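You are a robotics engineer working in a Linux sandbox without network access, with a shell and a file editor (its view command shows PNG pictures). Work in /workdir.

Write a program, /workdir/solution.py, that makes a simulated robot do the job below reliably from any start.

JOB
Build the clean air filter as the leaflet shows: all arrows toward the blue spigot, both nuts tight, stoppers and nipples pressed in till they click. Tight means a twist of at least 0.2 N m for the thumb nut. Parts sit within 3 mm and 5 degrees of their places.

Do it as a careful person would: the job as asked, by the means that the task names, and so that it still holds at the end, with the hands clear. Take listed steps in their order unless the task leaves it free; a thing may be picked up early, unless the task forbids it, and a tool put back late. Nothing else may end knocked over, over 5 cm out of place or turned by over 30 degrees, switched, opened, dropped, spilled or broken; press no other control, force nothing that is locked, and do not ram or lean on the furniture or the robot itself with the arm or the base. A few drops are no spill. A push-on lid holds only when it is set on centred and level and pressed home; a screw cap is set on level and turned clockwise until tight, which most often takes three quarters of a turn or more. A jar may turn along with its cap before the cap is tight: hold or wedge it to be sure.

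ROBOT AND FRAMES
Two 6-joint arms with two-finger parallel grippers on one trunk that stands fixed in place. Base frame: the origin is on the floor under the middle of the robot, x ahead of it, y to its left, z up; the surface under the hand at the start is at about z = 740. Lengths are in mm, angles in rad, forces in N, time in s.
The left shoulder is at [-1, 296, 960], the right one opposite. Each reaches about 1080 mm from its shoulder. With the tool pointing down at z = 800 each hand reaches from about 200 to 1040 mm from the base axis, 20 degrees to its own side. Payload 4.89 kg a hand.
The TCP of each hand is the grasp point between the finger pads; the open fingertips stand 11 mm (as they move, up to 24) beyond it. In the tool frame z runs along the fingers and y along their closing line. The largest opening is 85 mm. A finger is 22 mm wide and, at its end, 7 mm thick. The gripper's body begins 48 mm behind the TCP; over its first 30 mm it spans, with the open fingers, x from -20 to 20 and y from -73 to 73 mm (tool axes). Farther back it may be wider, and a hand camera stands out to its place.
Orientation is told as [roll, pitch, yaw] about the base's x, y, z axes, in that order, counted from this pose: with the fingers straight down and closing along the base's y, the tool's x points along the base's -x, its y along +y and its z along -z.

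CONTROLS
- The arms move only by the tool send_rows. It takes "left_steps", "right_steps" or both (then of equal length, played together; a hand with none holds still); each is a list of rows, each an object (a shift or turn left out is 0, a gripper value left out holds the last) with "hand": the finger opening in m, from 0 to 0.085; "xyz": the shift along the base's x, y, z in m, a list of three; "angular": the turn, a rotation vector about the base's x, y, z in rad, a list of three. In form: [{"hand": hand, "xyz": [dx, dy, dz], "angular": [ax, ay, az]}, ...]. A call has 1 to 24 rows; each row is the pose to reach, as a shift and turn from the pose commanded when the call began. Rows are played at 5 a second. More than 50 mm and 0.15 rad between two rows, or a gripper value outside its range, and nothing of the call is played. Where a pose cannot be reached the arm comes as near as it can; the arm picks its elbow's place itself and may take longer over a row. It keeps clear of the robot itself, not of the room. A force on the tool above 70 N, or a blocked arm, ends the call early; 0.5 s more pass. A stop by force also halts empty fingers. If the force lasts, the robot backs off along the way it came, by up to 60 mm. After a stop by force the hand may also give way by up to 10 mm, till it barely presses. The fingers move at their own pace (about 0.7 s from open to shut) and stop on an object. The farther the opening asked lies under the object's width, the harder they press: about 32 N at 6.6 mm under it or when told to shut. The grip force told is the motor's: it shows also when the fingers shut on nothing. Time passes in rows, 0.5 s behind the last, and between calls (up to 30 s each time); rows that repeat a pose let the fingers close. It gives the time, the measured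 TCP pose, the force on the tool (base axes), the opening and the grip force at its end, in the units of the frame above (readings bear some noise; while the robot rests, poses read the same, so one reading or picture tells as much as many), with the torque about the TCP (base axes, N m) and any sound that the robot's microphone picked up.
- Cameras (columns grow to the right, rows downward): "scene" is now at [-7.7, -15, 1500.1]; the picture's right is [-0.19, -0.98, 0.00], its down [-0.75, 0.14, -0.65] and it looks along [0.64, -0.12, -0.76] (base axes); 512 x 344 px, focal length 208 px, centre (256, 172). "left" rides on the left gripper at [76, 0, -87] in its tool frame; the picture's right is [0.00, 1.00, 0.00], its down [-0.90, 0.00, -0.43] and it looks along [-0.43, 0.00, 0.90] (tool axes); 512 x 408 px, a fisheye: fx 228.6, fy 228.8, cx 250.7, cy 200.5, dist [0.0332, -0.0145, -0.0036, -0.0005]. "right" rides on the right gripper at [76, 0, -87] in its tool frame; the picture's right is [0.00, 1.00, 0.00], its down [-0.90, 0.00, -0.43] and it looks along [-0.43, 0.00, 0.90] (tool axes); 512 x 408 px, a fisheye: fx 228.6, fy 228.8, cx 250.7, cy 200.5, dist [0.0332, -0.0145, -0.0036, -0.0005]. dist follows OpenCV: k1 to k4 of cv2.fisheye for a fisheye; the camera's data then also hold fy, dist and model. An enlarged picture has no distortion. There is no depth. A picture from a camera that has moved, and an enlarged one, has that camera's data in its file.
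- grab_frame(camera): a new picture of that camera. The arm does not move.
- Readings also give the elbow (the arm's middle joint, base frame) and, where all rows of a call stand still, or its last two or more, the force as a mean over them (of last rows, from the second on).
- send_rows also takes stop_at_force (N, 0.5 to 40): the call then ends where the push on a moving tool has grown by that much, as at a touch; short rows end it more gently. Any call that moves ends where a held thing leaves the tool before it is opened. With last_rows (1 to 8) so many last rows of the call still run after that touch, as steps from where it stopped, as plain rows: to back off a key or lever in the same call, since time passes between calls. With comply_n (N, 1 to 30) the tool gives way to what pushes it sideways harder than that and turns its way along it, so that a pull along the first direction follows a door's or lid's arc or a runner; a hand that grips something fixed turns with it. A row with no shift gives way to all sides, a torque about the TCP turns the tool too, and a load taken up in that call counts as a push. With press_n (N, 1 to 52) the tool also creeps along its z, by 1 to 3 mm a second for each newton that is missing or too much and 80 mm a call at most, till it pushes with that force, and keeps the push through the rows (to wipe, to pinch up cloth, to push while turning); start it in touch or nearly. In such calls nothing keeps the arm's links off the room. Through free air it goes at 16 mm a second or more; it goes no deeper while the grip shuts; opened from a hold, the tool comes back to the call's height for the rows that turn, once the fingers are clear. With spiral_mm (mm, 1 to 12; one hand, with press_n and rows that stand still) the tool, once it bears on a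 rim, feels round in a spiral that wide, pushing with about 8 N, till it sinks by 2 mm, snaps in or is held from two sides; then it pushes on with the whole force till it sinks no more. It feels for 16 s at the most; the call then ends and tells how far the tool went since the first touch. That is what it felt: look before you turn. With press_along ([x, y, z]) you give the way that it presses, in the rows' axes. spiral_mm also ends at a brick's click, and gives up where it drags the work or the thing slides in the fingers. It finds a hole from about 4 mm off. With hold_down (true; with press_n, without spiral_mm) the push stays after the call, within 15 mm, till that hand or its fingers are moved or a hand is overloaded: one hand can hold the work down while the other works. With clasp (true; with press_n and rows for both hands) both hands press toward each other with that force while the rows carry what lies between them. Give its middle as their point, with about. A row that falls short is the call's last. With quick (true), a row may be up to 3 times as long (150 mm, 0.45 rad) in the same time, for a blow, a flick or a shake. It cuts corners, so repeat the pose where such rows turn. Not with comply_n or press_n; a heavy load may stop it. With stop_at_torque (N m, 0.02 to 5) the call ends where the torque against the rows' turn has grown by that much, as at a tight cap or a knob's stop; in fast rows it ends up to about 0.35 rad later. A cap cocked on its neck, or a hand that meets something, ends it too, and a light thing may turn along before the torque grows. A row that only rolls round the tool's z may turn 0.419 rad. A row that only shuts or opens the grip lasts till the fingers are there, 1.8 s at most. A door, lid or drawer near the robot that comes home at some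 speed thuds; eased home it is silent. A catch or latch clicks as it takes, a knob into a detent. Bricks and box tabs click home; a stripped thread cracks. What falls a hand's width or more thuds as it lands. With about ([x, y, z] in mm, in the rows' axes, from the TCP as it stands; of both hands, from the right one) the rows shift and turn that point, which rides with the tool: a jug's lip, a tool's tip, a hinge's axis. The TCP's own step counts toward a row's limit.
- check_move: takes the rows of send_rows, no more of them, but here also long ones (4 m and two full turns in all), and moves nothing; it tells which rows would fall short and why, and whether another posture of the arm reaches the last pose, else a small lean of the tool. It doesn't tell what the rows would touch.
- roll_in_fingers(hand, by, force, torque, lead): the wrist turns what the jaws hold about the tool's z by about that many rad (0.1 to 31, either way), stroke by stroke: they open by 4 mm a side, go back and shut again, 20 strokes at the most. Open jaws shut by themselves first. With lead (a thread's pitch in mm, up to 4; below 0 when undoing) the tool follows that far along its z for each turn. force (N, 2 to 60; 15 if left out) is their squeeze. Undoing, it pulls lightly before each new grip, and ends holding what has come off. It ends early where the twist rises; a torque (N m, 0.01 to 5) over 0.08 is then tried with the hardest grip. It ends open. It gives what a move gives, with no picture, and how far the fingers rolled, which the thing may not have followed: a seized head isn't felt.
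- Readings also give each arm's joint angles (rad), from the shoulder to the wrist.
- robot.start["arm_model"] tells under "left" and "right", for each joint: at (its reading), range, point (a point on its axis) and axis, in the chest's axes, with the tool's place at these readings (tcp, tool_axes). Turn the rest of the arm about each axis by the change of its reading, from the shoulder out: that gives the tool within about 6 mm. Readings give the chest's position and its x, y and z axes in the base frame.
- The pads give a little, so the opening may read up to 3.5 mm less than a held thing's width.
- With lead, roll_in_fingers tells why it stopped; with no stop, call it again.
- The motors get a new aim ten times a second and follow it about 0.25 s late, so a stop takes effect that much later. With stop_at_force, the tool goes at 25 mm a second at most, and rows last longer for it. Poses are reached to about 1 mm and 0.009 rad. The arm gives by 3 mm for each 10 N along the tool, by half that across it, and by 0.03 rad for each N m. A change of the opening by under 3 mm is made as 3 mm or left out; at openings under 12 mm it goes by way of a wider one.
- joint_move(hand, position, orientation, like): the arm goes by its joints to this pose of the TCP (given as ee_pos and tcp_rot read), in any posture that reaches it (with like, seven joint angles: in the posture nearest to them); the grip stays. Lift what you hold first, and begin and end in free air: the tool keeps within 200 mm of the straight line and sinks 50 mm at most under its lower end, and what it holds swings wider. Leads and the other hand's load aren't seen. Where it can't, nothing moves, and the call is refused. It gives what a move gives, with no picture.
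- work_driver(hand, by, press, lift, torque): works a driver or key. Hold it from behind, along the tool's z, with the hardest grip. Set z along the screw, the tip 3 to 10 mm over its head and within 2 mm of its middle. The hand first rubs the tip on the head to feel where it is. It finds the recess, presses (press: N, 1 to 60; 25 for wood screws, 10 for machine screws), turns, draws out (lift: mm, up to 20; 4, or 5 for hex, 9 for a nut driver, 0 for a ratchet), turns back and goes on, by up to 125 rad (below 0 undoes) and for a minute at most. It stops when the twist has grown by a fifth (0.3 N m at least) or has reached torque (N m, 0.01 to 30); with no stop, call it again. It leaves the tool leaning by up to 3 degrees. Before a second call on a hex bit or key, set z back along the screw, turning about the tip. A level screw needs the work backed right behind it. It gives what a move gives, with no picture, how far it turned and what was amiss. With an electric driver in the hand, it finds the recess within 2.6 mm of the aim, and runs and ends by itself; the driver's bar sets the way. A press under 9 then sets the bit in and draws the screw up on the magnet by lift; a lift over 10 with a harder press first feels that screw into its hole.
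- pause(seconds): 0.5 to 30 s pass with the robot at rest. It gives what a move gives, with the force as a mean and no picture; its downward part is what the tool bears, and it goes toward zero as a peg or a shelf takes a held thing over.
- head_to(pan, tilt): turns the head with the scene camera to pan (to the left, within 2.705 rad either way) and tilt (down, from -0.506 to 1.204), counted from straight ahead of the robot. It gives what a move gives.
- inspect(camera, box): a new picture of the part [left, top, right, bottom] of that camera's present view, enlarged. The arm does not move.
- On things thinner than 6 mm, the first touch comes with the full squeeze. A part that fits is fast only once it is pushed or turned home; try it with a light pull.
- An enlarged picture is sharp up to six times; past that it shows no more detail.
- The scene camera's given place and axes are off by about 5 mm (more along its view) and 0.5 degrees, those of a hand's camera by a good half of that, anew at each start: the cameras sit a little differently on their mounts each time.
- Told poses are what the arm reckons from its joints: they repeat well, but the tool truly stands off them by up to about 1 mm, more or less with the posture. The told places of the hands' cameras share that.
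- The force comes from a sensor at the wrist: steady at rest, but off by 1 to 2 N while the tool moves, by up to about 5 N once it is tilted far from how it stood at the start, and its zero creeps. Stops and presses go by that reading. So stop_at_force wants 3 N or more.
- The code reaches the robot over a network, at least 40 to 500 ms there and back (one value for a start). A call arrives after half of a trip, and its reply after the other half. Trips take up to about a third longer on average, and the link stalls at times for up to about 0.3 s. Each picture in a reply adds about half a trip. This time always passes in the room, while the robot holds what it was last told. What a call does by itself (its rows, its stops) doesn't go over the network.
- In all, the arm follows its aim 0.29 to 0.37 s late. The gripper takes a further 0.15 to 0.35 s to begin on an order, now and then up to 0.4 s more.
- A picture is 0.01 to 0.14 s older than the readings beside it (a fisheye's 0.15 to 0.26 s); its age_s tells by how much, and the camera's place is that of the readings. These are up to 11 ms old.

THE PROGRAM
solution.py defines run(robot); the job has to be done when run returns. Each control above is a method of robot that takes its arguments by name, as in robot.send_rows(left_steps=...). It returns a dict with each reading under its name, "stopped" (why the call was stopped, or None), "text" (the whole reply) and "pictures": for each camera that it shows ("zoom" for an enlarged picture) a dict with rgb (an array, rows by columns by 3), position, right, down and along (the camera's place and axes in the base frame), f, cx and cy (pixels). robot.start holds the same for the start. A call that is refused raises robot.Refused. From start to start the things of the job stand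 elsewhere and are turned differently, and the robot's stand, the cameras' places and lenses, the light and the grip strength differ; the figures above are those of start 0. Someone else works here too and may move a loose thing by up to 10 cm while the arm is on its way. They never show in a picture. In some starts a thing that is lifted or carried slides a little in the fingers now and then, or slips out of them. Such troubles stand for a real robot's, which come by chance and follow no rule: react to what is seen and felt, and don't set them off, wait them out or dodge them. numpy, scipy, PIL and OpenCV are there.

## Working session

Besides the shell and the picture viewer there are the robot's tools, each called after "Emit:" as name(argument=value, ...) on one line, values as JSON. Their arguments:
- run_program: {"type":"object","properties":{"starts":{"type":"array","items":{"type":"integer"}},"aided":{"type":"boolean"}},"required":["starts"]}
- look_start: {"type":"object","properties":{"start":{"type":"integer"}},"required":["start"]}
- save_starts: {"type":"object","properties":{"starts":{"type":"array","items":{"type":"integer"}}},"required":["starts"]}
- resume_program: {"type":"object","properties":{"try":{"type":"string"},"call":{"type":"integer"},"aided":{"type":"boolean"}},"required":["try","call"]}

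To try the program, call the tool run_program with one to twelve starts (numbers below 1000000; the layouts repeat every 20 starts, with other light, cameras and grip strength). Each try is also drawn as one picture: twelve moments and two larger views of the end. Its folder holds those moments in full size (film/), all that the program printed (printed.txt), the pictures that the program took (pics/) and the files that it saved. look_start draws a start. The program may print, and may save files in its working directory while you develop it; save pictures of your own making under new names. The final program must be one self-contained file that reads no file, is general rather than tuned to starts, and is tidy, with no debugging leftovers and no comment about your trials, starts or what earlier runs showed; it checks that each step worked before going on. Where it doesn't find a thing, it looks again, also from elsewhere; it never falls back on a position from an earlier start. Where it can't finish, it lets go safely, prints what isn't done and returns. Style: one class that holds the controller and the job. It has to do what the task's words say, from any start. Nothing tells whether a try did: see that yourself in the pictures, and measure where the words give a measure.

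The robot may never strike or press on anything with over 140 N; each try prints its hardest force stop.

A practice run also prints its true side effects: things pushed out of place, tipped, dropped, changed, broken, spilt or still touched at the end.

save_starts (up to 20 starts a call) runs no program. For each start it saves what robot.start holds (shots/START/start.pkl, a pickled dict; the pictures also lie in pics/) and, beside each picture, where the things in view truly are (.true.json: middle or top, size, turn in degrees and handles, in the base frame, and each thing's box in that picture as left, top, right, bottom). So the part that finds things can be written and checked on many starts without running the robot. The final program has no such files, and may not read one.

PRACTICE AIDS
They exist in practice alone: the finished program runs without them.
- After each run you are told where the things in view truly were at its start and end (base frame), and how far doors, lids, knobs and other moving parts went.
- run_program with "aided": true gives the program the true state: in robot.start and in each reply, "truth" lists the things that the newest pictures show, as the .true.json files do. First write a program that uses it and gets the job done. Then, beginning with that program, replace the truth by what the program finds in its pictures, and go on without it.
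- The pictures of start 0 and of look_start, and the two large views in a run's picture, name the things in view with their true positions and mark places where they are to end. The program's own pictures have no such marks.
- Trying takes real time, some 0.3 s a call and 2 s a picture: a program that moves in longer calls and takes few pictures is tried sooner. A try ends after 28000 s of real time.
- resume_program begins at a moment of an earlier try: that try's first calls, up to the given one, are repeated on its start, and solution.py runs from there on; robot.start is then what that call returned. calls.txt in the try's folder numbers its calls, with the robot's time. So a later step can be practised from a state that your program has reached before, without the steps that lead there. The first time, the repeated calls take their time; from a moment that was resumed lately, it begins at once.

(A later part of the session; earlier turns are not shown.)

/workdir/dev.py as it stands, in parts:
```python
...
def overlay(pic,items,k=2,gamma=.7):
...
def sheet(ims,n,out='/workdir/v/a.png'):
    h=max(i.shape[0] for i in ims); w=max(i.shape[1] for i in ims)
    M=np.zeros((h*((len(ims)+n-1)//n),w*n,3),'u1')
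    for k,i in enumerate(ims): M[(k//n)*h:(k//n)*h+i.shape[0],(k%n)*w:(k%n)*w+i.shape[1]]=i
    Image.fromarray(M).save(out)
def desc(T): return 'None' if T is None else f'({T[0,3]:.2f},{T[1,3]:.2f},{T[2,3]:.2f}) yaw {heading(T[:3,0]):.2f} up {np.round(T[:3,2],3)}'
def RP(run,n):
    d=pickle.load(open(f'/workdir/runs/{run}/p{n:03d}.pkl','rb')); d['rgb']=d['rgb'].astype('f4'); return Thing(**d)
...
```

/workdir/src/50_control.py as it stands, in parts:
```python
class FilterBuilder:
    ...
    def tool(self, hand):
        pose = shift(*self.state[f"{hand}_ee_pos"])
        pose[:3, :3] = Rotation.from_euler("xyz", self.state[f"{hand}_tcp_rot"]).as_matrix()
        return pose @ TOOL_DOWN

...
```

```bash
cd /workdir && grep -v "as was asked" runs/010_start0/printed.txt | cut -c1-220 | tail -n 130; ls runs/010_start0 | head -20; ls runs
```

```text
SURVEY t 89.8 cover 513,-122 1.00; safety  674,-451 0.92; carbon  616,-403 0.91; flow st 631,106 0.89; coarse  788,159 0.87; mesh gu 809,-262 0.84; medium  588,-521 0.84; fine ca 784,252 0.81; absolut 514,100 0.78; stopp
PLAN mesh guard at [ 809.41 -261.56] right w16 o30 tilt 0 cam low cost 4.4 direct 0.3s call 45
  [22] t100 confirm cartridge 0.81 d [-0.23  0.21  0.  ] r [0.   0.   0.31] 
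  [22] t106 grasp cartridge 16.10 d [0.12 0.04 0.4 ] r [-0.05  0.16 -0.29] 
  [23] t111 grip cartridge 0.88 d [-1.53 -0.28  1.05] r [-0.3   0.49  0.14] 
  [24] t111 seat housing 0.88 d [-0.9   0.16  0.  ] r [0.   0.   0.07] 
  [24] t117 insert cartridge -1.44 d [ 1.01  0.24 -1.44] r [ 0.08  0.09 -0.22] F [-0.4, -0.8, 5.5] z 813.1
PLAN coarse cartridge at [788.49 159.45] left w16 o30 tilt 0 cam low cost 3.8 direct 0.4s call 59
  [25] t133 confirm cartridge 0.88 d [ 0.74 -0.38  0.  ] r [ 0.    0.   -0.19] 
  [25] t138 grasp cartridge 16.10 d [ 0.47  0.23 -0.1 ] r [ 0.09 -0.08  0.24] 
  [26] t147 grip cartridge 0.90 d [ 0.99 -0.19  1.  ] r [ 0.14  0.74 -0.02] 
  [27] t147 seat housing 0.88 d [-0.71  1.02  0.  ] r [0.   0.   0.17] 
  [27] t153 insert cartridge -1.00 d [ 0.72  0.03 -1.  ] r [-0.14  0.11  0.22] F [-0.1, 0.2, 4.2] z 813.0
PLAN medium cartridge at [ 587.86 -521.08] right w55 o69 tilt 15 cam low cost 11.0 relay [ 800.09 -494.96] 0.8s call 75
  [28] t166 confirm cartridge 0.63 d [-0.29 -1.68  0.  ] r [ 0.    0.   -1.23] 
  [28] t172 grasp cartridge 55.20 d [ 0.75  0.01 -0.27] r [-0.08  0.11  0.08] 
  [29] t177 grip cartridge 0.75 d [-0.63  0.36  0.53] r [-0.32  0.19 -0.36] 
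SURVEY t 191.9 cover 513,-122 1.00; safety  674,-451 0.92; carbon  616,-403 0.91; flow st 631,106 0.89; fine ca 784,252 0.81; absolut 514,100 0.78; medium  799,-495 0.74; stopper 504,-437 0.84; red nip 545,-412 0.78; sto
PLAN medium cartridge at [ 798.9  -495.04] right w16 o30 tilt 15 cam low cost 4.1 direct 0.2s call 90
  [31] t202 confirm cartridge 0.80 d [0.07 0.22 0.  ] r [ 0.    0.   -0.18] 
  [31] t208 grasp cartridge 16.10 d [-0.    0.21 -0.03] r [ 0.07  0.09 -0.03] 
  [32] t217 grip cartridge 0.84 d [-0.37 -0.46  0.77] r [-0.15  0.55  0.18] 
  [33] t217 seat housing 0.87 d [ 1.16 -0.98  0.  ] r [ 0.    0.   -0.23] 
  [33] t223 insert cartridge -0.63 d [ 0.7   0.06 -0.63] r [ 0.19  0.14 -0.05] F [-0.1, -0.2, 7.6] z 812.9
PLAN fine cartridge at [783.52 252.29] left w16 o30 tilt 0 cam low cost 3.2 direct 0.3s call 105
  [34] t235 confirm cartridge 0.86 d [ 0.03 -0.53  0.  ] r [0.   0.   0.06] 
  [34] t241 grasp cartridge 16.10 d [-0.75 -0.27  0.3 ] r [-0.08 -0.41 -0.07] 
  [35] t246 grip cartridge 0.89 d [-0.29 -0.21  0.41] r [-0.51  0.43  0.21] 
  [36] t246 seat housing 0.84 d [-0.73  0.78  0.  ] r [0.   0.   0.21] 
  [36] t253 insert cartridge -0.20 d [ 0.45  0.1  -0.2 ] r [ 0.23 -0.2   0.02] F [0.2, 0.0, 1.3] z 813.6
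PLAN carbon cartridge at [ 616.12 -403.01] right w16 o30 tilt 0 cam low cost 3.4 direct 0.5s call 119
  [37] t266 confirm cartridge 0.79 d [-1.11 -1.6   0.  ] r [ 0.    0.   -0.35] 
  [37] t272 grasp cartridge 16.10 d [ 0.28 -0.6   0.  ] r [-0.3   0.08  0.08] 
  [38] t278 grip cartridge 0.87 d [-0.16 -0.3   1.38] r [ 0.18  0.72 -0.29] 
  [39] t278 seat housing 0.88 d [ 1.07 -0.99  0.  ] r [ 0.    0.   -0.23] 
  [39] t284 insert cartridge -1.18 d [ 0.43 -0.29 -1.18] r [ 0.21 -0.09 -0.03] F [-0.3, 3.2, 6.7] z 813.3
PLAN absolute cartridge at [514.35 100.1 ] right w16 o30 tilt 0 cam low cost 1.7 direct 0.8s call 133
  [40] t293 confirm cartridge 0.81 d [-1.19 -0.09  0.  ] r [0.   0.   0.53] 
  [40] t299 grasp cartridge 16.10 d [ 0.53 -0.11 -0.2 ] r [-0.18  0.11  0.29] 
  [41] t305 grip cartridge 0.93 d [-0.73 -0.48  1.  ] r [-0.74  0.67 -0.1 ] 
  [42] t305 seat housing 0.88 d [0.34 0.07 0.  ] r [ 0.    0.   -0.08] 
  [42] t311 insert cartridge -1.19 d [ 0.85  0.22 -1.19] r [ 0.11  0.27 -0.24] F [-1.5, -0.3, 7.6] z 812.7
PLAN safety cartridge at [ 673.97 -450.71] right w16 o30 tilt 0 cam low cost 2.3 direct 0.4s call 146
  [43] t321 confirm cartridge 0.82 d [-0.07  0.81  0.  ] r [ 0.  0. -0.] 
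  [43] t326 grasp cartridge 16.10 d [ 0.7  -0.29  0.2 ] r [-0.15  0.18  0.41] 
  [44] t334 grip cartridge 0.87 d [-0.58 -0.65  1.01] r [-0.27  0.64 -0.69] 
  [45] t334 seat housing 0.88 d [-0.08 -0.19  0.  ] r [0.   0.   0.07] 
  [45] t340 insert cartridge -1.20 d [ 0.67  0.63 -1.2 ] r [-0.24  0.24  0.04] F [-1.1, 0.6, 7.9] z 813.1
PLAN flow straightener at [630.72 106.17] right w16 o30 tilt 0 cam low cost 2.7 direct 0.6s call 160
  [46] t348 confirm cartridge 0.85 d [-1.01 -1.08  0.  ] r [0.   0.   0.39] 
  [46] t355 grasp cartridge 16.10 d [-0.61  0.2   0.1 ] r [ 0.08  0.1  -0.15] 
  [47] t361 grip cartridge 0.93 d [-0.78  0.12  1.53] r [-0.1   0.81  0.7 ] 
  [48] t361 seat housing 0.90 d [0.61 0.24 0.  ] r [ 0.    0.   -0.02] 
  [48] t367 insert cartridge -1.22 d [ 0.33  0.39 -1.22] r [-0.12  0.07  0.04] F [-0.6, 0.7, 3.0] z 813.5
PLAN cover at [ 513.42 -122.18] right w36 o50 tilt 0 cam low cost 0.2 direct 0.4s call 173
  [49] t374 confirm cover 0.88 d [0.84 0.29 0.  ] r [0.   0.   0.78] 
  [49] t381 grasp cover 36.10 d [0.04 0.29 0.09] r [ 0.13  0.4  -0.14] 
  [50] t386 grip cover 0.23 d [-0.1   0.02  0.59] r [-0.13  0.46  0.28] 
  [50] t389 insert cover 6.70 d [-0.4  -0.01  6.7 ] r [-0.   -0.23  0.27] F [-1.3, 1.5, -0.4] z 850.6
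  [51] t391 grip cover 0.24 d [-0.17  0.02  0.46] r [-0.1   0.55  0.33] 
  [51] t394 insert cover 6.60 d [0.1  0.29 6.6 ] r [-0.11  0.    0.27] F [-1.9, 0.8, -0.5] z 850.5
  [52] t396 grip cover 0.24 d [-0.08  0.01  0.27] r [-0.14  0.32  0.41] 
  [52] t398 insert cover 21.90 d [-0.19  0.29 21.9 ] r [-0.12 -0.17  0.15] F [-0.4, 1.3, -1.4] z 865.8
  [53] t400 grip cover 0.24 d [-0.09  0.03  0.38] r [-0.16  0.41  0.42] 
  [53] t403 insert cover 14.30 d [-0.31 -1.31 14.3 ] r [ 0.57 -0.12  0.15] F [-0.7, 0.2, -2.3] z 858.2
  [54] t404 grip cover 0.41 d [-0.61 -0.1   3.51] r [ 0.03  0.12 -0.26] 
  [54] t408 insert cover 2.88 d [-0.85  0.11  2.88] r [-0.32 -0.11  0.53] F [-0.8, 1.1, 0.0] z 850.3
  [55] t410 grip cover 0.77 d [0.66 0.08 3.5 ] r [-0.23  0.59  0.47] 
  [55] t414 insert cover -0.81 d [ 0.02 -0.05 -0.81] r [-0.2   0.08  0.05] F [0.0, 0.4, -1.4] z 850.1
PLAN thumb nut at [ 433.88 -131.31] right w26 o40 tilt 0 cam low cost 0.3 direct 1.8s call 205
  [56] t421 confirm nut 0.72 d [ 0.32 -1.67  0.  ] r [0.  0.  1.6] 
  [56] t429 grasp nut 26.00 d [ 0.09 -0.62 -0.1 ] r [-0.15 -0.09 -0.09] 
  [57] t435 grip nut 0.59 d [-1.4  -0.77  0.87] r [-0.33  1.48  0.01] 
  [58] t435 seat cover 0.47 d [-1.81  1.25  0.  ] r [ 0.   0.  -0.5] 
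  [58] t438 insert nut -0.61 d [-1.02 -0.43  6.69] r [-0.07  0.02 -0.08] F [-0.3, 0.0, -1.2] z 851.5
   #218 t507.8 roll_in_fingers ['fingers rolled: 17.453', 'strokes: 7']
  [58] t508 roll nut 4.30 d [ 1.3 -0.7 -4.3] r [  1.88  -1.61 -98.79] F [-0.1, 0.5, 0.4] z 847.2
   #219 t574.0 roll_in_fingers ['fingers rolled: 15.708', 'strokes: 6']
  [58] t574 roll nut 8.50 d [ 2.2  1.  -8.5] r [  1.44  -0.94 -98.98] F [-0.6, 0.0, 1.0] z 843.0
   #220 t620.1 roll_in_fingers ['fingers rolled: 4.817', 'strokes: 5', 'stopped: the twist at the wrist rose to the torque asked for']
  [58] t620 roll nut 9.70 d [ 2.4 -0.1 -9.7] r [-0.6   2.2  75.97] F [-0.2, 0.3, 1.2] z 841.8
PLAN thumb nut at [ 608.1  -340.79] right w26 o40 tilt 0 cam low cost 0.2 direct 2.1s call 221
  [59] t627 confirm nut 0.70 d [-2.52 -0.68  0.  ] r [ 0.   0.  -0.2] 
  [59] t634 grasp nut 26.00 d [-0.08 -0.43  0.2 ] r [ 0.08 -0.19 -0.11] 
  [60] t639 grip nut 0.69 d [-1.19 -0.44  1.07] r [-0.13  0.13  0.  ] 
  [61] t639 seat cover 0.90 d [ 2.22 -1.26  0.  ] r [0.   0.   0.14] 
  [61] t643 insert nut 0.44 d [0.82 0.61 7.74] r [ 0.05 -0.4   0.11] F [-0.2, 0.7, 0.5] z 853.1
   #234 t711.5 roll_in_fingers ['fingers rolled: 17.628', 'strokes: 7']
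  [61] t712 roll nut 4.80 d [ 0.2  0.2 -4.8] r [   0.99   -0.23 -109.09] F [-0.4, 0.1, 1.2] z 848.3
   #235 t777.3 roll_in_fingers ['fingers rolled: 15.708', 'strokes: 6']
  [61] t777 roll nut 7.40 d [-0.2 -0.3 -7.4] r [   0.51    0.49 -108.81] F [-0.3, 0.9, 1.1] z 845.7
   #236 t839.7 roll_in_fingers ['fingers rolled: 7.348', 'strokes: 7', 'stopped: the twist at the wrist rose to the torque asked for']
  [61] t840 roll nut 7.60 d [ 0.  -0.3 -7.6] r [ -1.02   0.67 170.62] F [-0.8, 0.4, 1.0] z 845.5
PLAN stopper at [ 488.34 -371.83] right w16 o30 tilt 40 cam low cost 0.5 direct 0.5s call 237
  [62] t850 confirm stopper 0.67 d [-0.04  0.04  0.  ] r [ 0.  -0.  -0.1] 
  [62] t858 grasp stopper 16.10 d [-0.63  0.75  0.04] r [0.03 0.25 0.14] 
  [63] t867 grip stopper 0.72 d [-0.64  0.01  0.75] r [-0.01  2.21 -0.04] 
  [64] t867 seat cover 0.38 d [-1.6   1.61  0.  ] r [0.   0.   0.42] 
stopper: the housing is not where it was
  [65] t874 grip stopper 0.75 d [ 0.19 -0.42  0.12] r [-0.05  0.35 -0.23] 
SURVEY t 887.0 stopper 504,-437 0.84; red nip 545,-412 0.78; stopper 876,-412 0.77; stopper 483,-73 0.75; blue ni 603,237 0.44
PLAN stopper at [482.68 -72.97] right w16 o30 tilt 40 cam high cost 0.7 direct 0.5s call 257
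  [67] t897 confirm stopper 0.71 d [ 0.79 -0.42  0.  ] r [-0.    0.    0.06] 
  [67] t905 grasp stopper 15.60 d [0.17 0.1  0.34] r [ 0.14  0.11 -0.17] 
stopper: the right arm has no clear way
  [68] t910 grip stopper 0.78 d [-1.25  0.14  1.87] r [-0.02  1.65  0.1 ] 
SURVEY t 922.5 stopper 504,-437 0.84; stopper 481,-75 0.79; red nip 545,-412 0.78; stopper 876,-412 0.77; blue ni 603,237 0.44
PLAN stopper at [480.93 -74.56] right w16 o30 tilt 40 cam high cost 0.7 direct 0.5s call 273
  [70] t927 confirm stopper 0.68 d [-0.02 -0.27  0.  ] r [-0.  -0.   0.1] 
  [70] t935 grasp stopper 15.60 d [ 0.24 -0.05  0.24] r [0.17 0.25 0.2 ] 
stopper: the right arm has no clear way
  [71] t940 grip stopper 0.79 d [-1.31 -0.45  1.94] r [ 0.11  1.23 -0.52] 
SURVEY t 952.4 stopper 504,-437 0.84; stopper 479,-74 0.79; red nip 545,-412 0.78; stopper 876,-412 0.77; blue ni 603,237 0.44
PLAN stopper at [479.46 -73.87] right w16 o30 tilt 40 cam high cost 0.7 direct 0.5s call 288
  [73] t957 confirm stopper 0.69 d [ 0.6  -0.54  0.  ] r [-0.   -0.    0.09] 
  [73] t965 grasp stopper 15.60 d [-0.47  0.36  0.14] r [0.15 0.01 0.07] 
stopper: the right arm has no clear way
  [74] t970 grip stopper 0.75 d [-1.31  0.09  1.56] r [ 0.06  1.24 -0.28] 
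SURVEY t 982.4 stopper 504,-437 0.84; stopper 480,-74 0.81; red nip 545,-412 0.78; stopper 876,-412 0.77; blue ni 603,237 0.44
PLAN stopper at [479.73 -74.02] right w16 o30 tilt 40 cam high cost 0.7 direct 0.5s call 303
  [76] t987 confirm stopper 0.68 d [ 0.28 -0.22  0.  ] r [ 0.    0.   -0.03] 
  [76] t995 grasp stopper 15.60 d [ 0.05 -0.17  0.44] r [ 0.19  0.05 -0.18] 
stopper: the right arm has no clear way
  [77] t1001 grip stopper 0.77 d [-0.84  0.24  1.23] r [ 0.03  0.28 -0.17] 
SURVEY t 1012.9 stopper 504,-437 0.84; stopper 480,-75 0.80; red nip 545,-412 0.78; stopper 876,-412 0.77; blue ni 603,237 0.44
PLAN stopper at [479.94 -74.91] right w16 o30 tilt 40 cam high cost 0.7 direct 0.5s call 318
  [79] t1018 confirm stopper 0.70 d [ 0.36 -0.18  0.  ] r [-0.   -0.    0.04] 
  [79] t1025 grasp stopper 0.00 d [ 0.02 -0.46 -0.36] r [ 0.06 -0.24  0.11] 
stopper: the fingers did not close on it
Not done: stopper, stopper, stopper, red nipple, blue nipple
calls.txt
film
film.png
p001.pkl
p002.pkl
p003.pkl
p004.pkl
p005.pkl
p006.pkl
p007.pkl
p008.pkl
p009.pkl
p010.pkl
p011.pkl
p012.pkl
p013.pkl
p014.pkl
p015.pkl
p016.pkl
p017.pkl
002_start0
003_start0
004_start0
005_start0
006_start0
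007_start0
008_start14
009_start0
009_start13
009_start3
010_start0
```

View /workdir/start0/pics/000_scene.png

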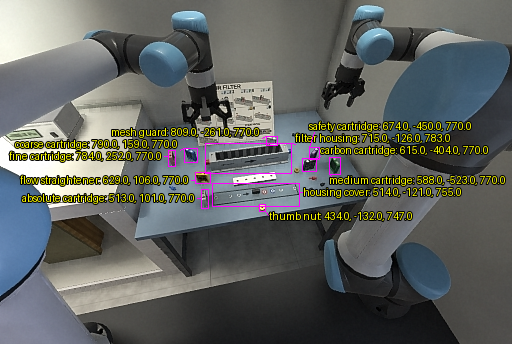

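```bash
cd /workdir && cat > t6.py <<'E'
from dev import *
ims=[]
for n in (49,50,54,55,58,61):
    p=RP('010_start0',n)
    it=[]
    if p.held and p.held[0]=='cover': it.append(('cover',p.tool@p.held[1]))
    for f in p.fitted:
        if f['kind']=='cover': it.append(('cover',f['pose']))
    for f in p.loose:
        if f['kind']=='cover': it.append(('cover',f['pose']))
    ims.append(overlay(p,it,k=1.5))
sheet(ims,2)
E
python t6.py; sed -n 170,206p runs/010_start0/calls.txt | cut -c1-200
```

```text
170 362.6 s send_rows
171 367.2 s send_rows
172 369.2 s send_rows
173 370.6 s send_rows
174 374.3 s send_rows
175 374.4 s grab_frame
176 375.8 s send_rows
177 379.6 s send_rows
178 381.1 s send_rows
179 382.5 s send_rows
180 385.9 s send_rows
181 386.1 s grab_frame
182 387.5 s send_rows
183 389.3 s send_rows
184 390.8 s send_rows
185 390.9 s grab_frame
186 392.5 s send_rows
187 394.4 s send_rows
188 395.9 s send_rows
189 396.0 s grab_frame
190 397.4 s send_rows
191 398.5 s send_rows
192 399.8 s send_rows
193 399.9 s grab_frame
194 401.3 s send_rows
195 402.9 s send_rows
196 404.3 s send_rows
197 404.5 s grab_frame
198 405.9 s send_rows
199 408.0 s send_rows
200 409.5 s send_rows
201 409.6 s grab_frame
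202 411.0 s send_rows
203 413.6 s send_rows
204 415.1 s send_rows
205 416.5 s send_rows
206 421.4 s send_rowsTraceback (most recent call last):
  File "/workdir/t6.py", line 1, in <module>
    from dev import *
  File "/workdir/dev.py", line 4, in <module>
    for f in sorted(glob.glob('/workdir/src/[1-8]*.py')): exec(compile(open(f).read(),f,'exec'))
                                                               ~~~~~~~^^^^^^^^^^^^^^^^^^^^^^^^^
  File "/workdir/src/60_job.py", line 1
    def wanted(self):
IndentationError: unexpected indent
```

View /workdir/v/a.png

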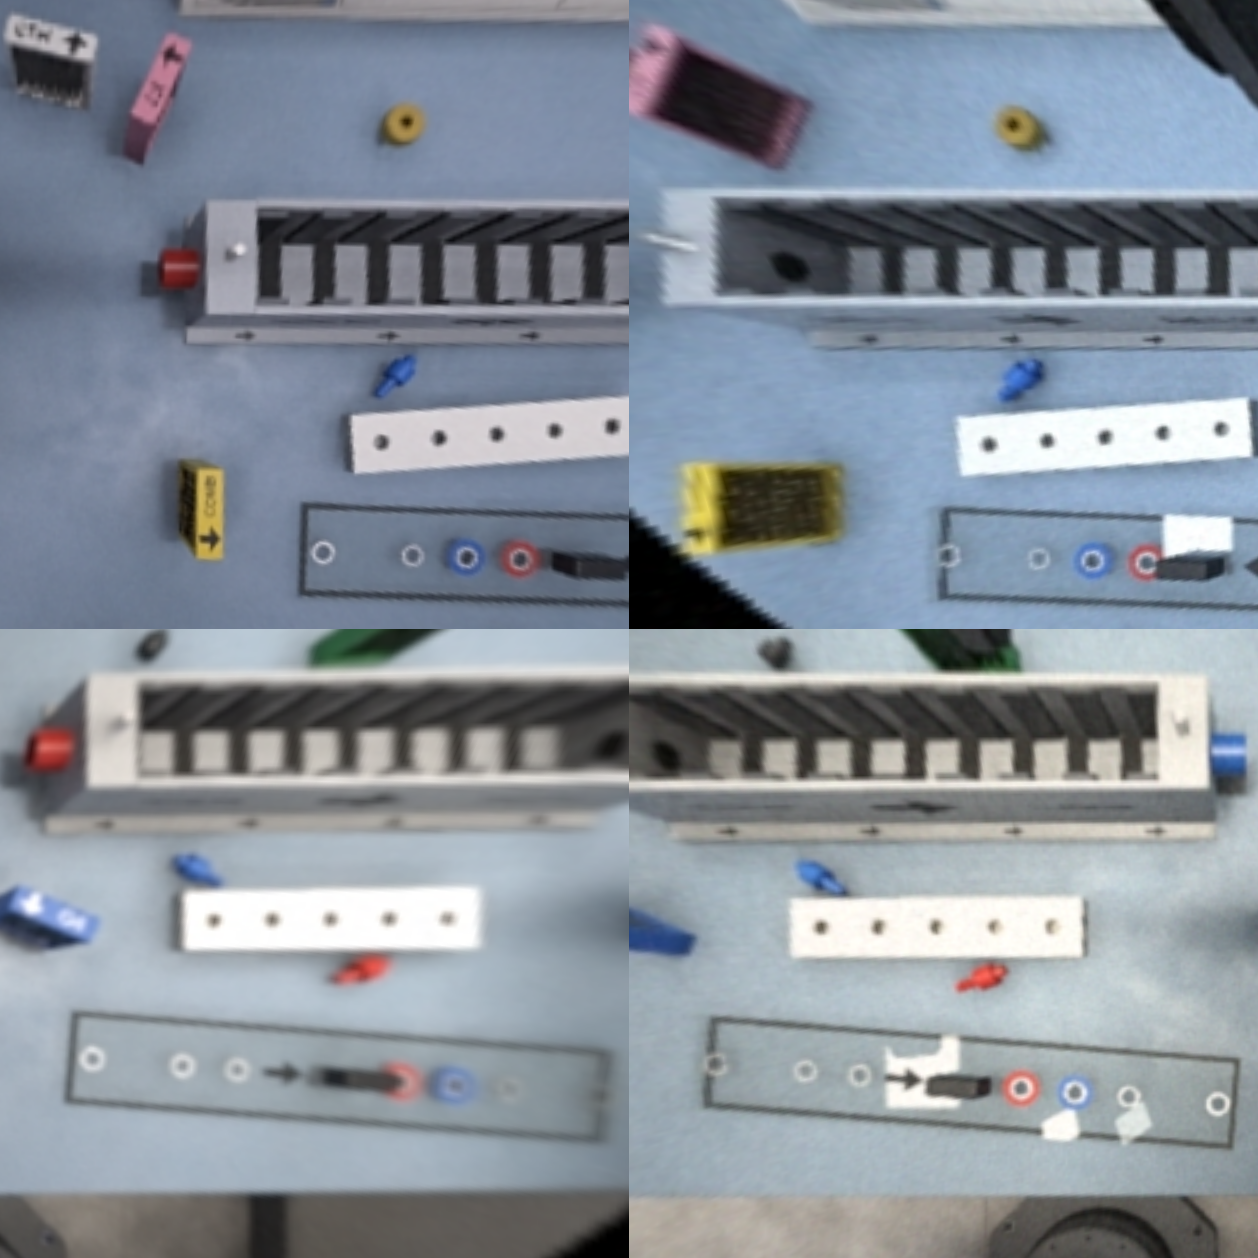

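```bash
cd /workdir && python - <<'E'
s=open('dev.py').read()
s=s.replace("for f in sorted(glob.glob('/workdir/src/[1-8]*.py')): exec(compile(open(f).read(),f,'exec'))","_src=''.join(open(f).read() for f in sorted(glob.glob('/workdir/src/[1-8]*.py'))); open('/workdir/v/all.py','w').write(_src); exec(compile(_src,'/workdir/v/all.py','exec'))")
open('dev.py','w').write(s)
E
python t6.py
```

```text
(no output)
```

View /workdir/v/a.png

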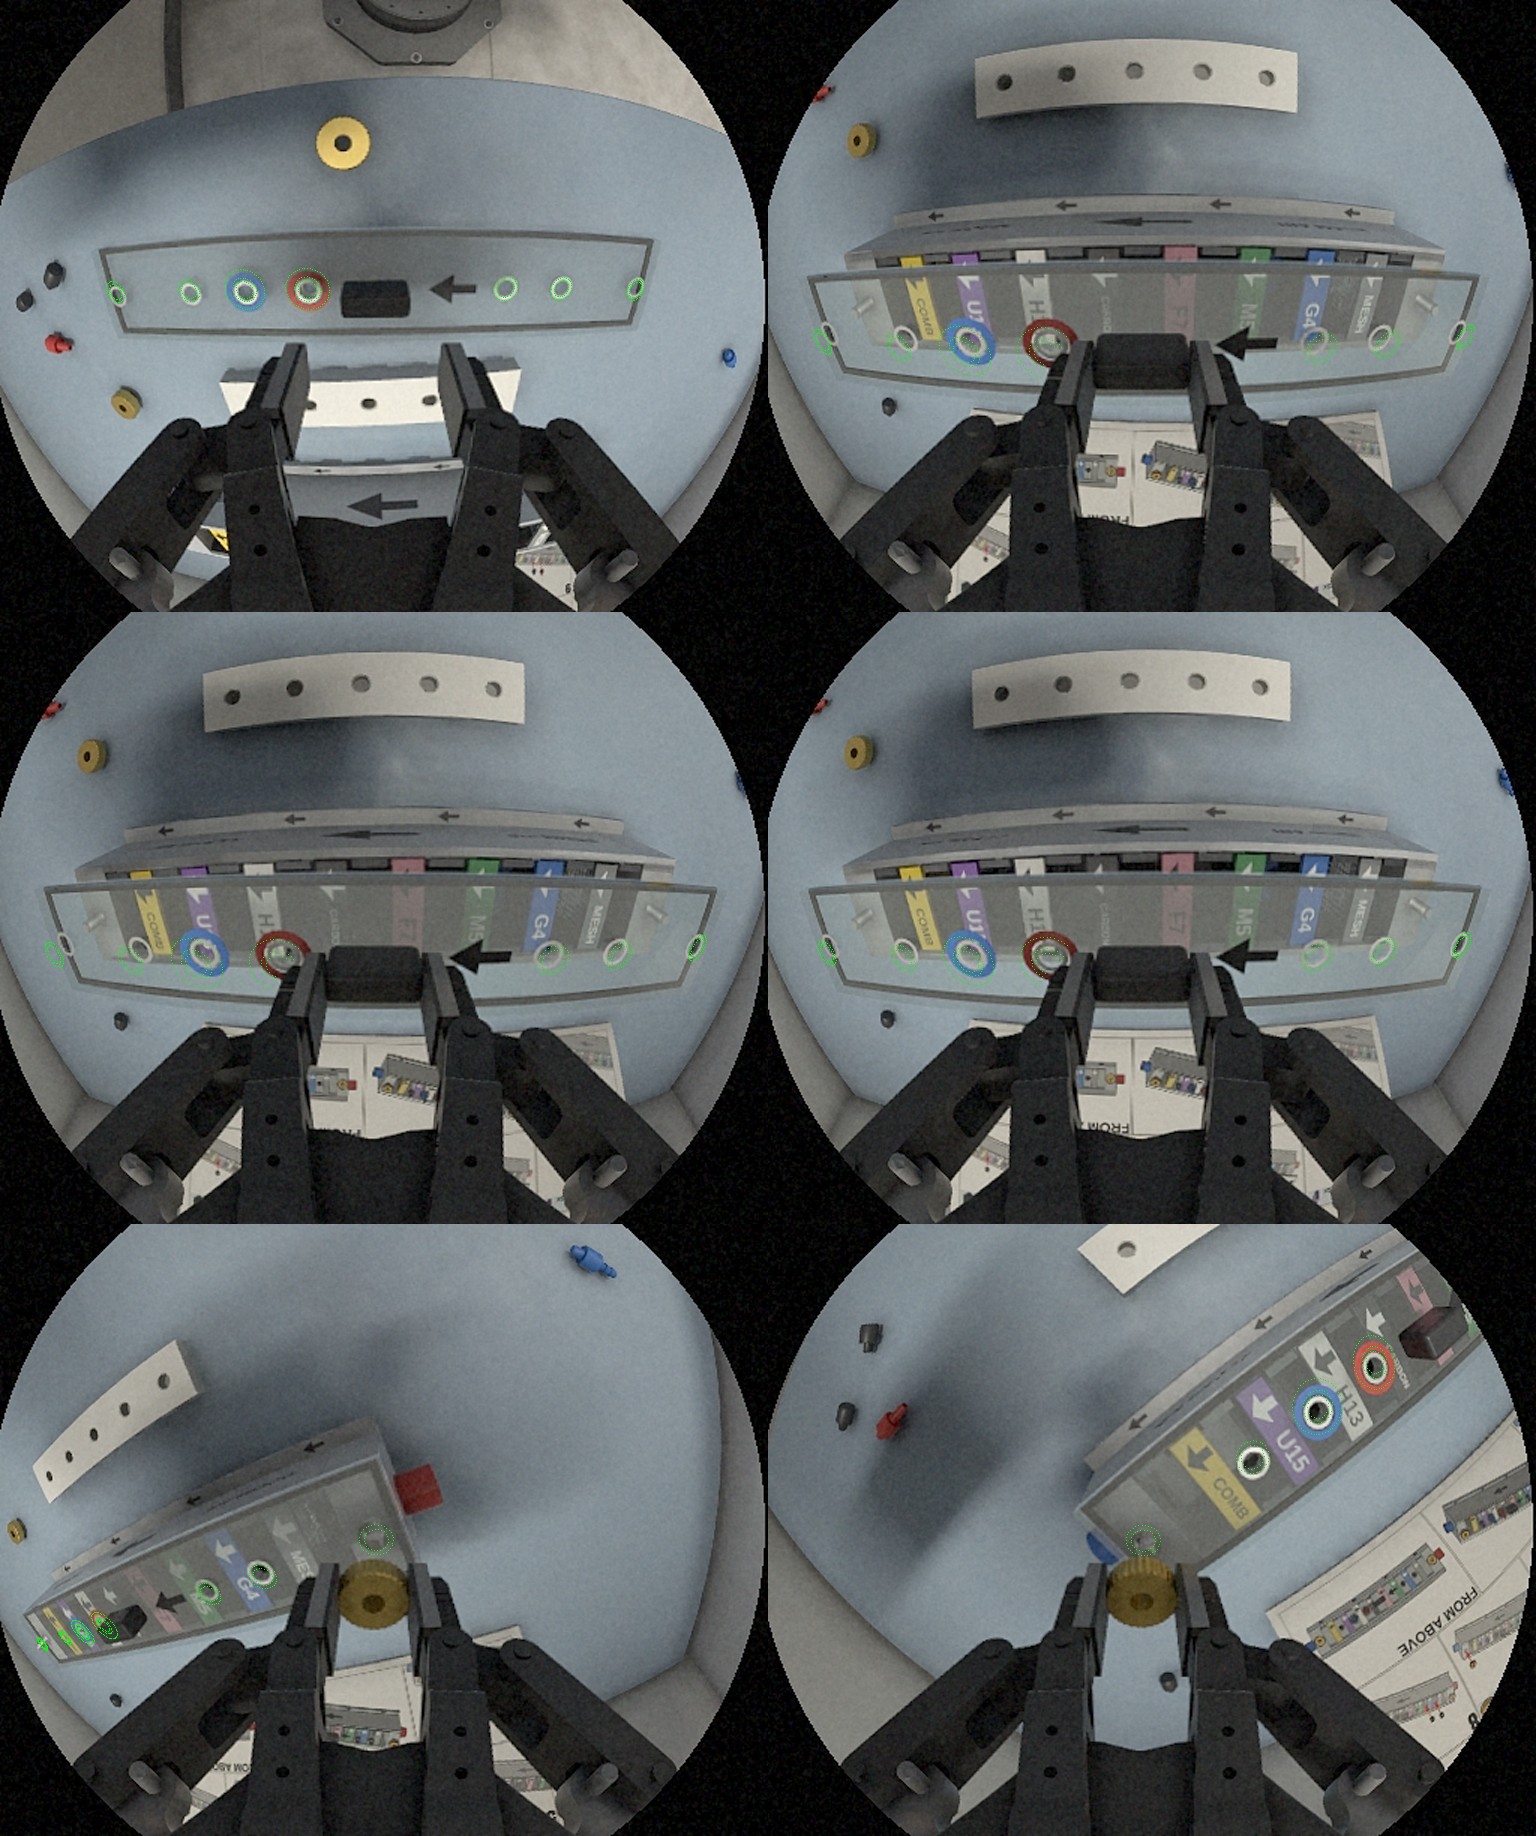

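```bash
cd /workdir && for r in 009_start0 009_start3 009_start13; do stat -c '%y %n' runs/$r/p001.pkl runs/$r/p015.pkl runs/$r/printed.txt; done; for n in 001 014 021 022 034 048 049 056 058 059 061 062 079; do stat -c '%y %n' runs/010_start0/p$n.pkl; done; ls runs/010_start0/film runs/010_start0/pics | head -30; cat t5.py; cat t4.py
```

```text
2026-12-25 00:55:30.755566875 +0000 runs/009_start0/p001.pkl
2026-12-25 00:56:39.927186123 +0000 runs/009_start0/p015.pkl
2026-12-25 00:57:14.923949672 +0000 runs/009_start0/printed.txt
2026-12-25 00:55:30.008236901 +0000 runs/009_start3/p001.pkl
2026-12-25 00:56:42.600423459 +0000 runs/009_start3/p015.pkl
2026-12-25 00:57:20.598168214 +0000 runs/009_start3/printed.txt
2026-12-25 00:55:30.361050178 +0000 runs/009_start13/p001.pkl
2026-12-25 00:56:55.632381930 +0000 runs/009_start13/p015.pkl
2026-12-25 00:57:35.444725368 +0000 runs/009_start13/printed.txt
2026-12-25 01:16:27.540888268 +0000 runs/010_start0/p001.pkl
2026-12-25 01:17:27.082243896 +0000 runs/010_start0/p014.pkl
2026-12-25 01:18:12.050250002 +0000 runs/010_start0/p021.pkl
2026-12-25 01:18:24.608012702 +0000 runs/010_start0/p022.pkl
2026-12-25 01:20:53.529832295 +0000 runs/010_start0/p034.pkl
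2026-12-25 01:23:07.075659749 +0000 runs/010_start0/p048.pkl
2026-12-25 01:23:22.530601252 +0000 runs/010_start0/p049.pkl
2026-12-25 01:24:27.514066892 +0000 runs/010_start0/p056.pkl
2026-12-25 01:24:44.885254306 +0000 runs/010_start0/p058.pkl
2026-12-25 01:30:28.034050701 +0000 runs/010_start0/p059.pkl
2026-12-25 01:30:39.953979509 +0000 runs/010_start0/p061.pkl
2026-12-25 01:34:46.299119072 +0000 runs/010_start0/p062.pkl
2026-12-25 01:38:02.356323306 +0000 runs/010_start0/p079.pkl
runs/010_start0/film:
00_0s.png
01_26s.png
02_53s.png
03_102s.png
04_125s.png
05_162s.png
06_215s.png
07_278s.png
08_348s.png
09_574s.png
10_840s.png
11_1038s.png

runs/010_start0/pics:
000_left.json
000_left.png
000_right.json
000_right.png
000_scene.json
000_scene.png
003_left.json
003_left.png
004_right.json
004_right.png
009_left.json
009_left.png
011_left.json
011_left.png
014_left.json
from dev import *
import sys
TAB={0:(750,-135),1:(752,-78),2:(750,-129),3:(700,-80),4:(801,-82),5:(752,-130),6:(750,-80),7:(748,-76),8:(802,-132),9:(751,-185),10:(708,-79),11:(652,-180),12:(653,-178),13:(651,-176),14:(751,-76),15:(798,-77),16:(751,-79),17:(752,-131),18:(802,-80),19:(750,-79)}
LF={0:(122,48,-2),1:(94,-99,3),2:(105,-52,2),3:(111,48,-7),5:(95,73,2),7:(94,86,2),8:(100,43,-6),9:(92,-8,-5),10:(110,43,0),12:(132,-18,0),13:(102,-81,6),15:(114,39,-2),16:(106,55,-6),19:(107,18,-1)}
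NAME={'housing cover':'cover','blanking stopper':'stopper'}
for s in map(int,sys.argv[1:]):
    tab=shift(*TAB[s],740); lf=LF.get(s,(125,0,0))
    things=[Thing(kind='table',pose=tab),Thing(kind='leaflet',pose=tab@shift(lf[0],lf[1],4)@turn(Z,lf[2])@turn(Y,29)),Thing(kind='block',pose=tab@shift(-157,0,16)@turn(Z,90))]
    if s==12: things[-1].pose=shift(494,-201,756)@turn(Z,-86.3)
    loose=[]; nip=['red nipple','blue nipple']
    for t in truth(s):
        n=NAME.get(t['name'],t['name']); T=shift(*t['centre'])@turn(Z,t['yaw'])
        if n=='filter housing': H=shift(z=25)@T; things.append(Thing(kind='housing',pose=H)); continue
        if n=='pressure nipple': n=nip.pop()
        k=[x.kind for x in STEPS if x.name==n][0]
        T={'cartridge':T,'cover':shift(z=-7)@T,'nut':shift(z=-7)@T,'stopper':T@turn(Z,180)@turn(Y,90)@shift(z=-3),'nipple':T@turn(Y,90)@shift(z=-10.5)}[k]
        loose.append(Thing(kind=k,pose=T,name=n))
    act='left'; out=[]; t0=time.time()
    for st in STEPS:
        c=[p for p in loose if p.name==st.name]; seat=H@st.seat
        if c:
            p=c[0]; loose=[q for q in loose if q is not p]
            boxes=[b for t in things+loose for b in placed_boxes(t.pose,BOXES[t.kind])]
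            pk=possible_picks(p.kind,p.pose,boxes,act); pl=best_transfer(p.kind,pk,spins(st.kind,seat),boxes,True); tag=''
            if not pl: pl=best_relay(p.kind,pk,spins(st.kind,seat),boxes,free_spots(tab,boxes,p.pose[:3,3])); tag='RELAY'
            if not pl: pk=possible_picks(p.kind,p.pose,boxes,act,True); pl=best_relay(p.kind,pk,spins(st.kind,seat),boxes,free_spots(tab,boxes,p.pose[:3,3])); tag='CRAMP'
            if pl:
                act=pl.hand; g=p.pose@pl.grasp.pose
                (tag or pl.cost>7) and out.append(f"{st.name[:4]}:{tag}w{pl.grasp.width}{pl.hand[0]}{np.degrees(np.arccos(min(1,-g[2,2]))):.0f}/{pl.cost:.0f}")
            else: out.append(f'{st.name[:4]}:NONE{p.pose[:2,3].round()}')
        things.append(Thing(kind=st.kind,pose=seat))
    print(s,' '.join(out),f'{time.time()-t0:.0f}s',flush=True)
from dev import *
import sys
for run in sys.argv[1:]:
    s=int(run.split('start')[1]); tr=truth(s); ims=[]; allp=[]
    for p in RPS(run):
        if p.radius!=180: continue
        fix=p.fixtures; boxes=[b for k in ('housing','leaflet') for b in placed_boxes(fix[k],BOXES[k])]
        t0=time.time(); D=find_parts(p,p.point,220,table_colour(p,fix['table'],boxes),boxes); dt=time.time()-t0
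        allp+=D
        ims.append(overlay(p,[(d.kind,d.pose,f'{d.kind[:3]}{d.score:.2f}') for d in D],1))
    for d in distinct(allp):
        ctr=apply(d.pose,(0,0,{'stopper':3,'nipple':10.5,'nut':7.5}.get(d.kind,0)))
        b=min(tr,key=lambda t:np.linalg.norm(ctr-t['centre'])); e=ctr-b['centre']; ok=np.linalg.norm(e)<3
        st=min((x for x in STEPS if x.kind==d.kind),key=lambda x:unlikeness(d.look,x))
        print(f'{st.name[:12]:12s}',b['name'][:8] if ok else '--------',f'{d.score:.2f}',d.look,f'{unlikeness(d.look,st):.2f}',e[:2] if ok else ctr[:2], f"{(heading(d.pose[:3,0 if d.kind=='cartridge' else 2])-b['yaw']+180)%360-180:.0f}" if ok else '')
    print(len(allp),dt)
sheet(ims,4)
```

```bash
cd /workdir && cat > t6.py <<'E'
from dev import *
ims=[]
for n in (62,63,64,67,68,79):
    p=RP('010_start0',n)
    it=[]
    if p.held: it.append((p.held[0],p.tool@p.held[1]))
    for f in p.fitted:
        if f['kind']=='cover': it.append(('cover',f['pose']))
    for f in p.loose:
        it.append((f['kind'],f['pose']))
        if n==79: print(f['kind'],desc(f['pose']))
    print(n,desc(p.tool),p.tool[:3,1],p.rgb.shape)
    ims.append(overlay(p,it,k=1))
sheet(ims,3)
E
python t6.py
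```

```text
62 (474.20,-354.90,842.50) yaw 129.01 up [ 0.41 -0.5  -0.76] [0.78 0.63 0.  ] (512, 512, 3)
63 (729.20,-27.50,870.90) yaw 129.52 up [-0.49  0.59 -0.64] [0.77 0.64 0.  ] (512, 512, 3)
64 (729.20,-27.50,870.90) yaw 129.52 up [-0.49  0.59 -0.64] [0.77 0.64 0.  ] (408, 512, 3)
67 (469.10,-55.90,842.70) yaw -50.91 up [ 0.4  -0.5  -0.77] [-0.78 -0.63  0.  ] (512, 512, 3)
68 (466.40,-57.70,844.90) yaw -51.20 up [ 0.4  -0.5  -0.77] [-0.78 -0.63  0.  ] (512, 512, 3)
stopper (503.95,-436.86,748.00) yaw 103.44 up [-0.23  0.97  0.  ]
stopper (479.94,-74.91,748.00) yaw 129.52 up [-0.64  0.77  0.  ]
nipple (544.55,-411.58,748.00) yaw 82.28 up [ 0.13  0.99 -0.  ]
stopper (875.71,-411.86,748.00) yaw 152.19 up [-0.89  0.47  0.  ]
nipple (603.26,237.35,748.00) yaw 54.57 up [0.58 0.81 0.  ]
79 (466.40,-58.10,842.90) yaw -50.40 up [ 0.41 -0.5  -0.77] [-0.77 -0.63  0.  ] (512, 512, 3)
```

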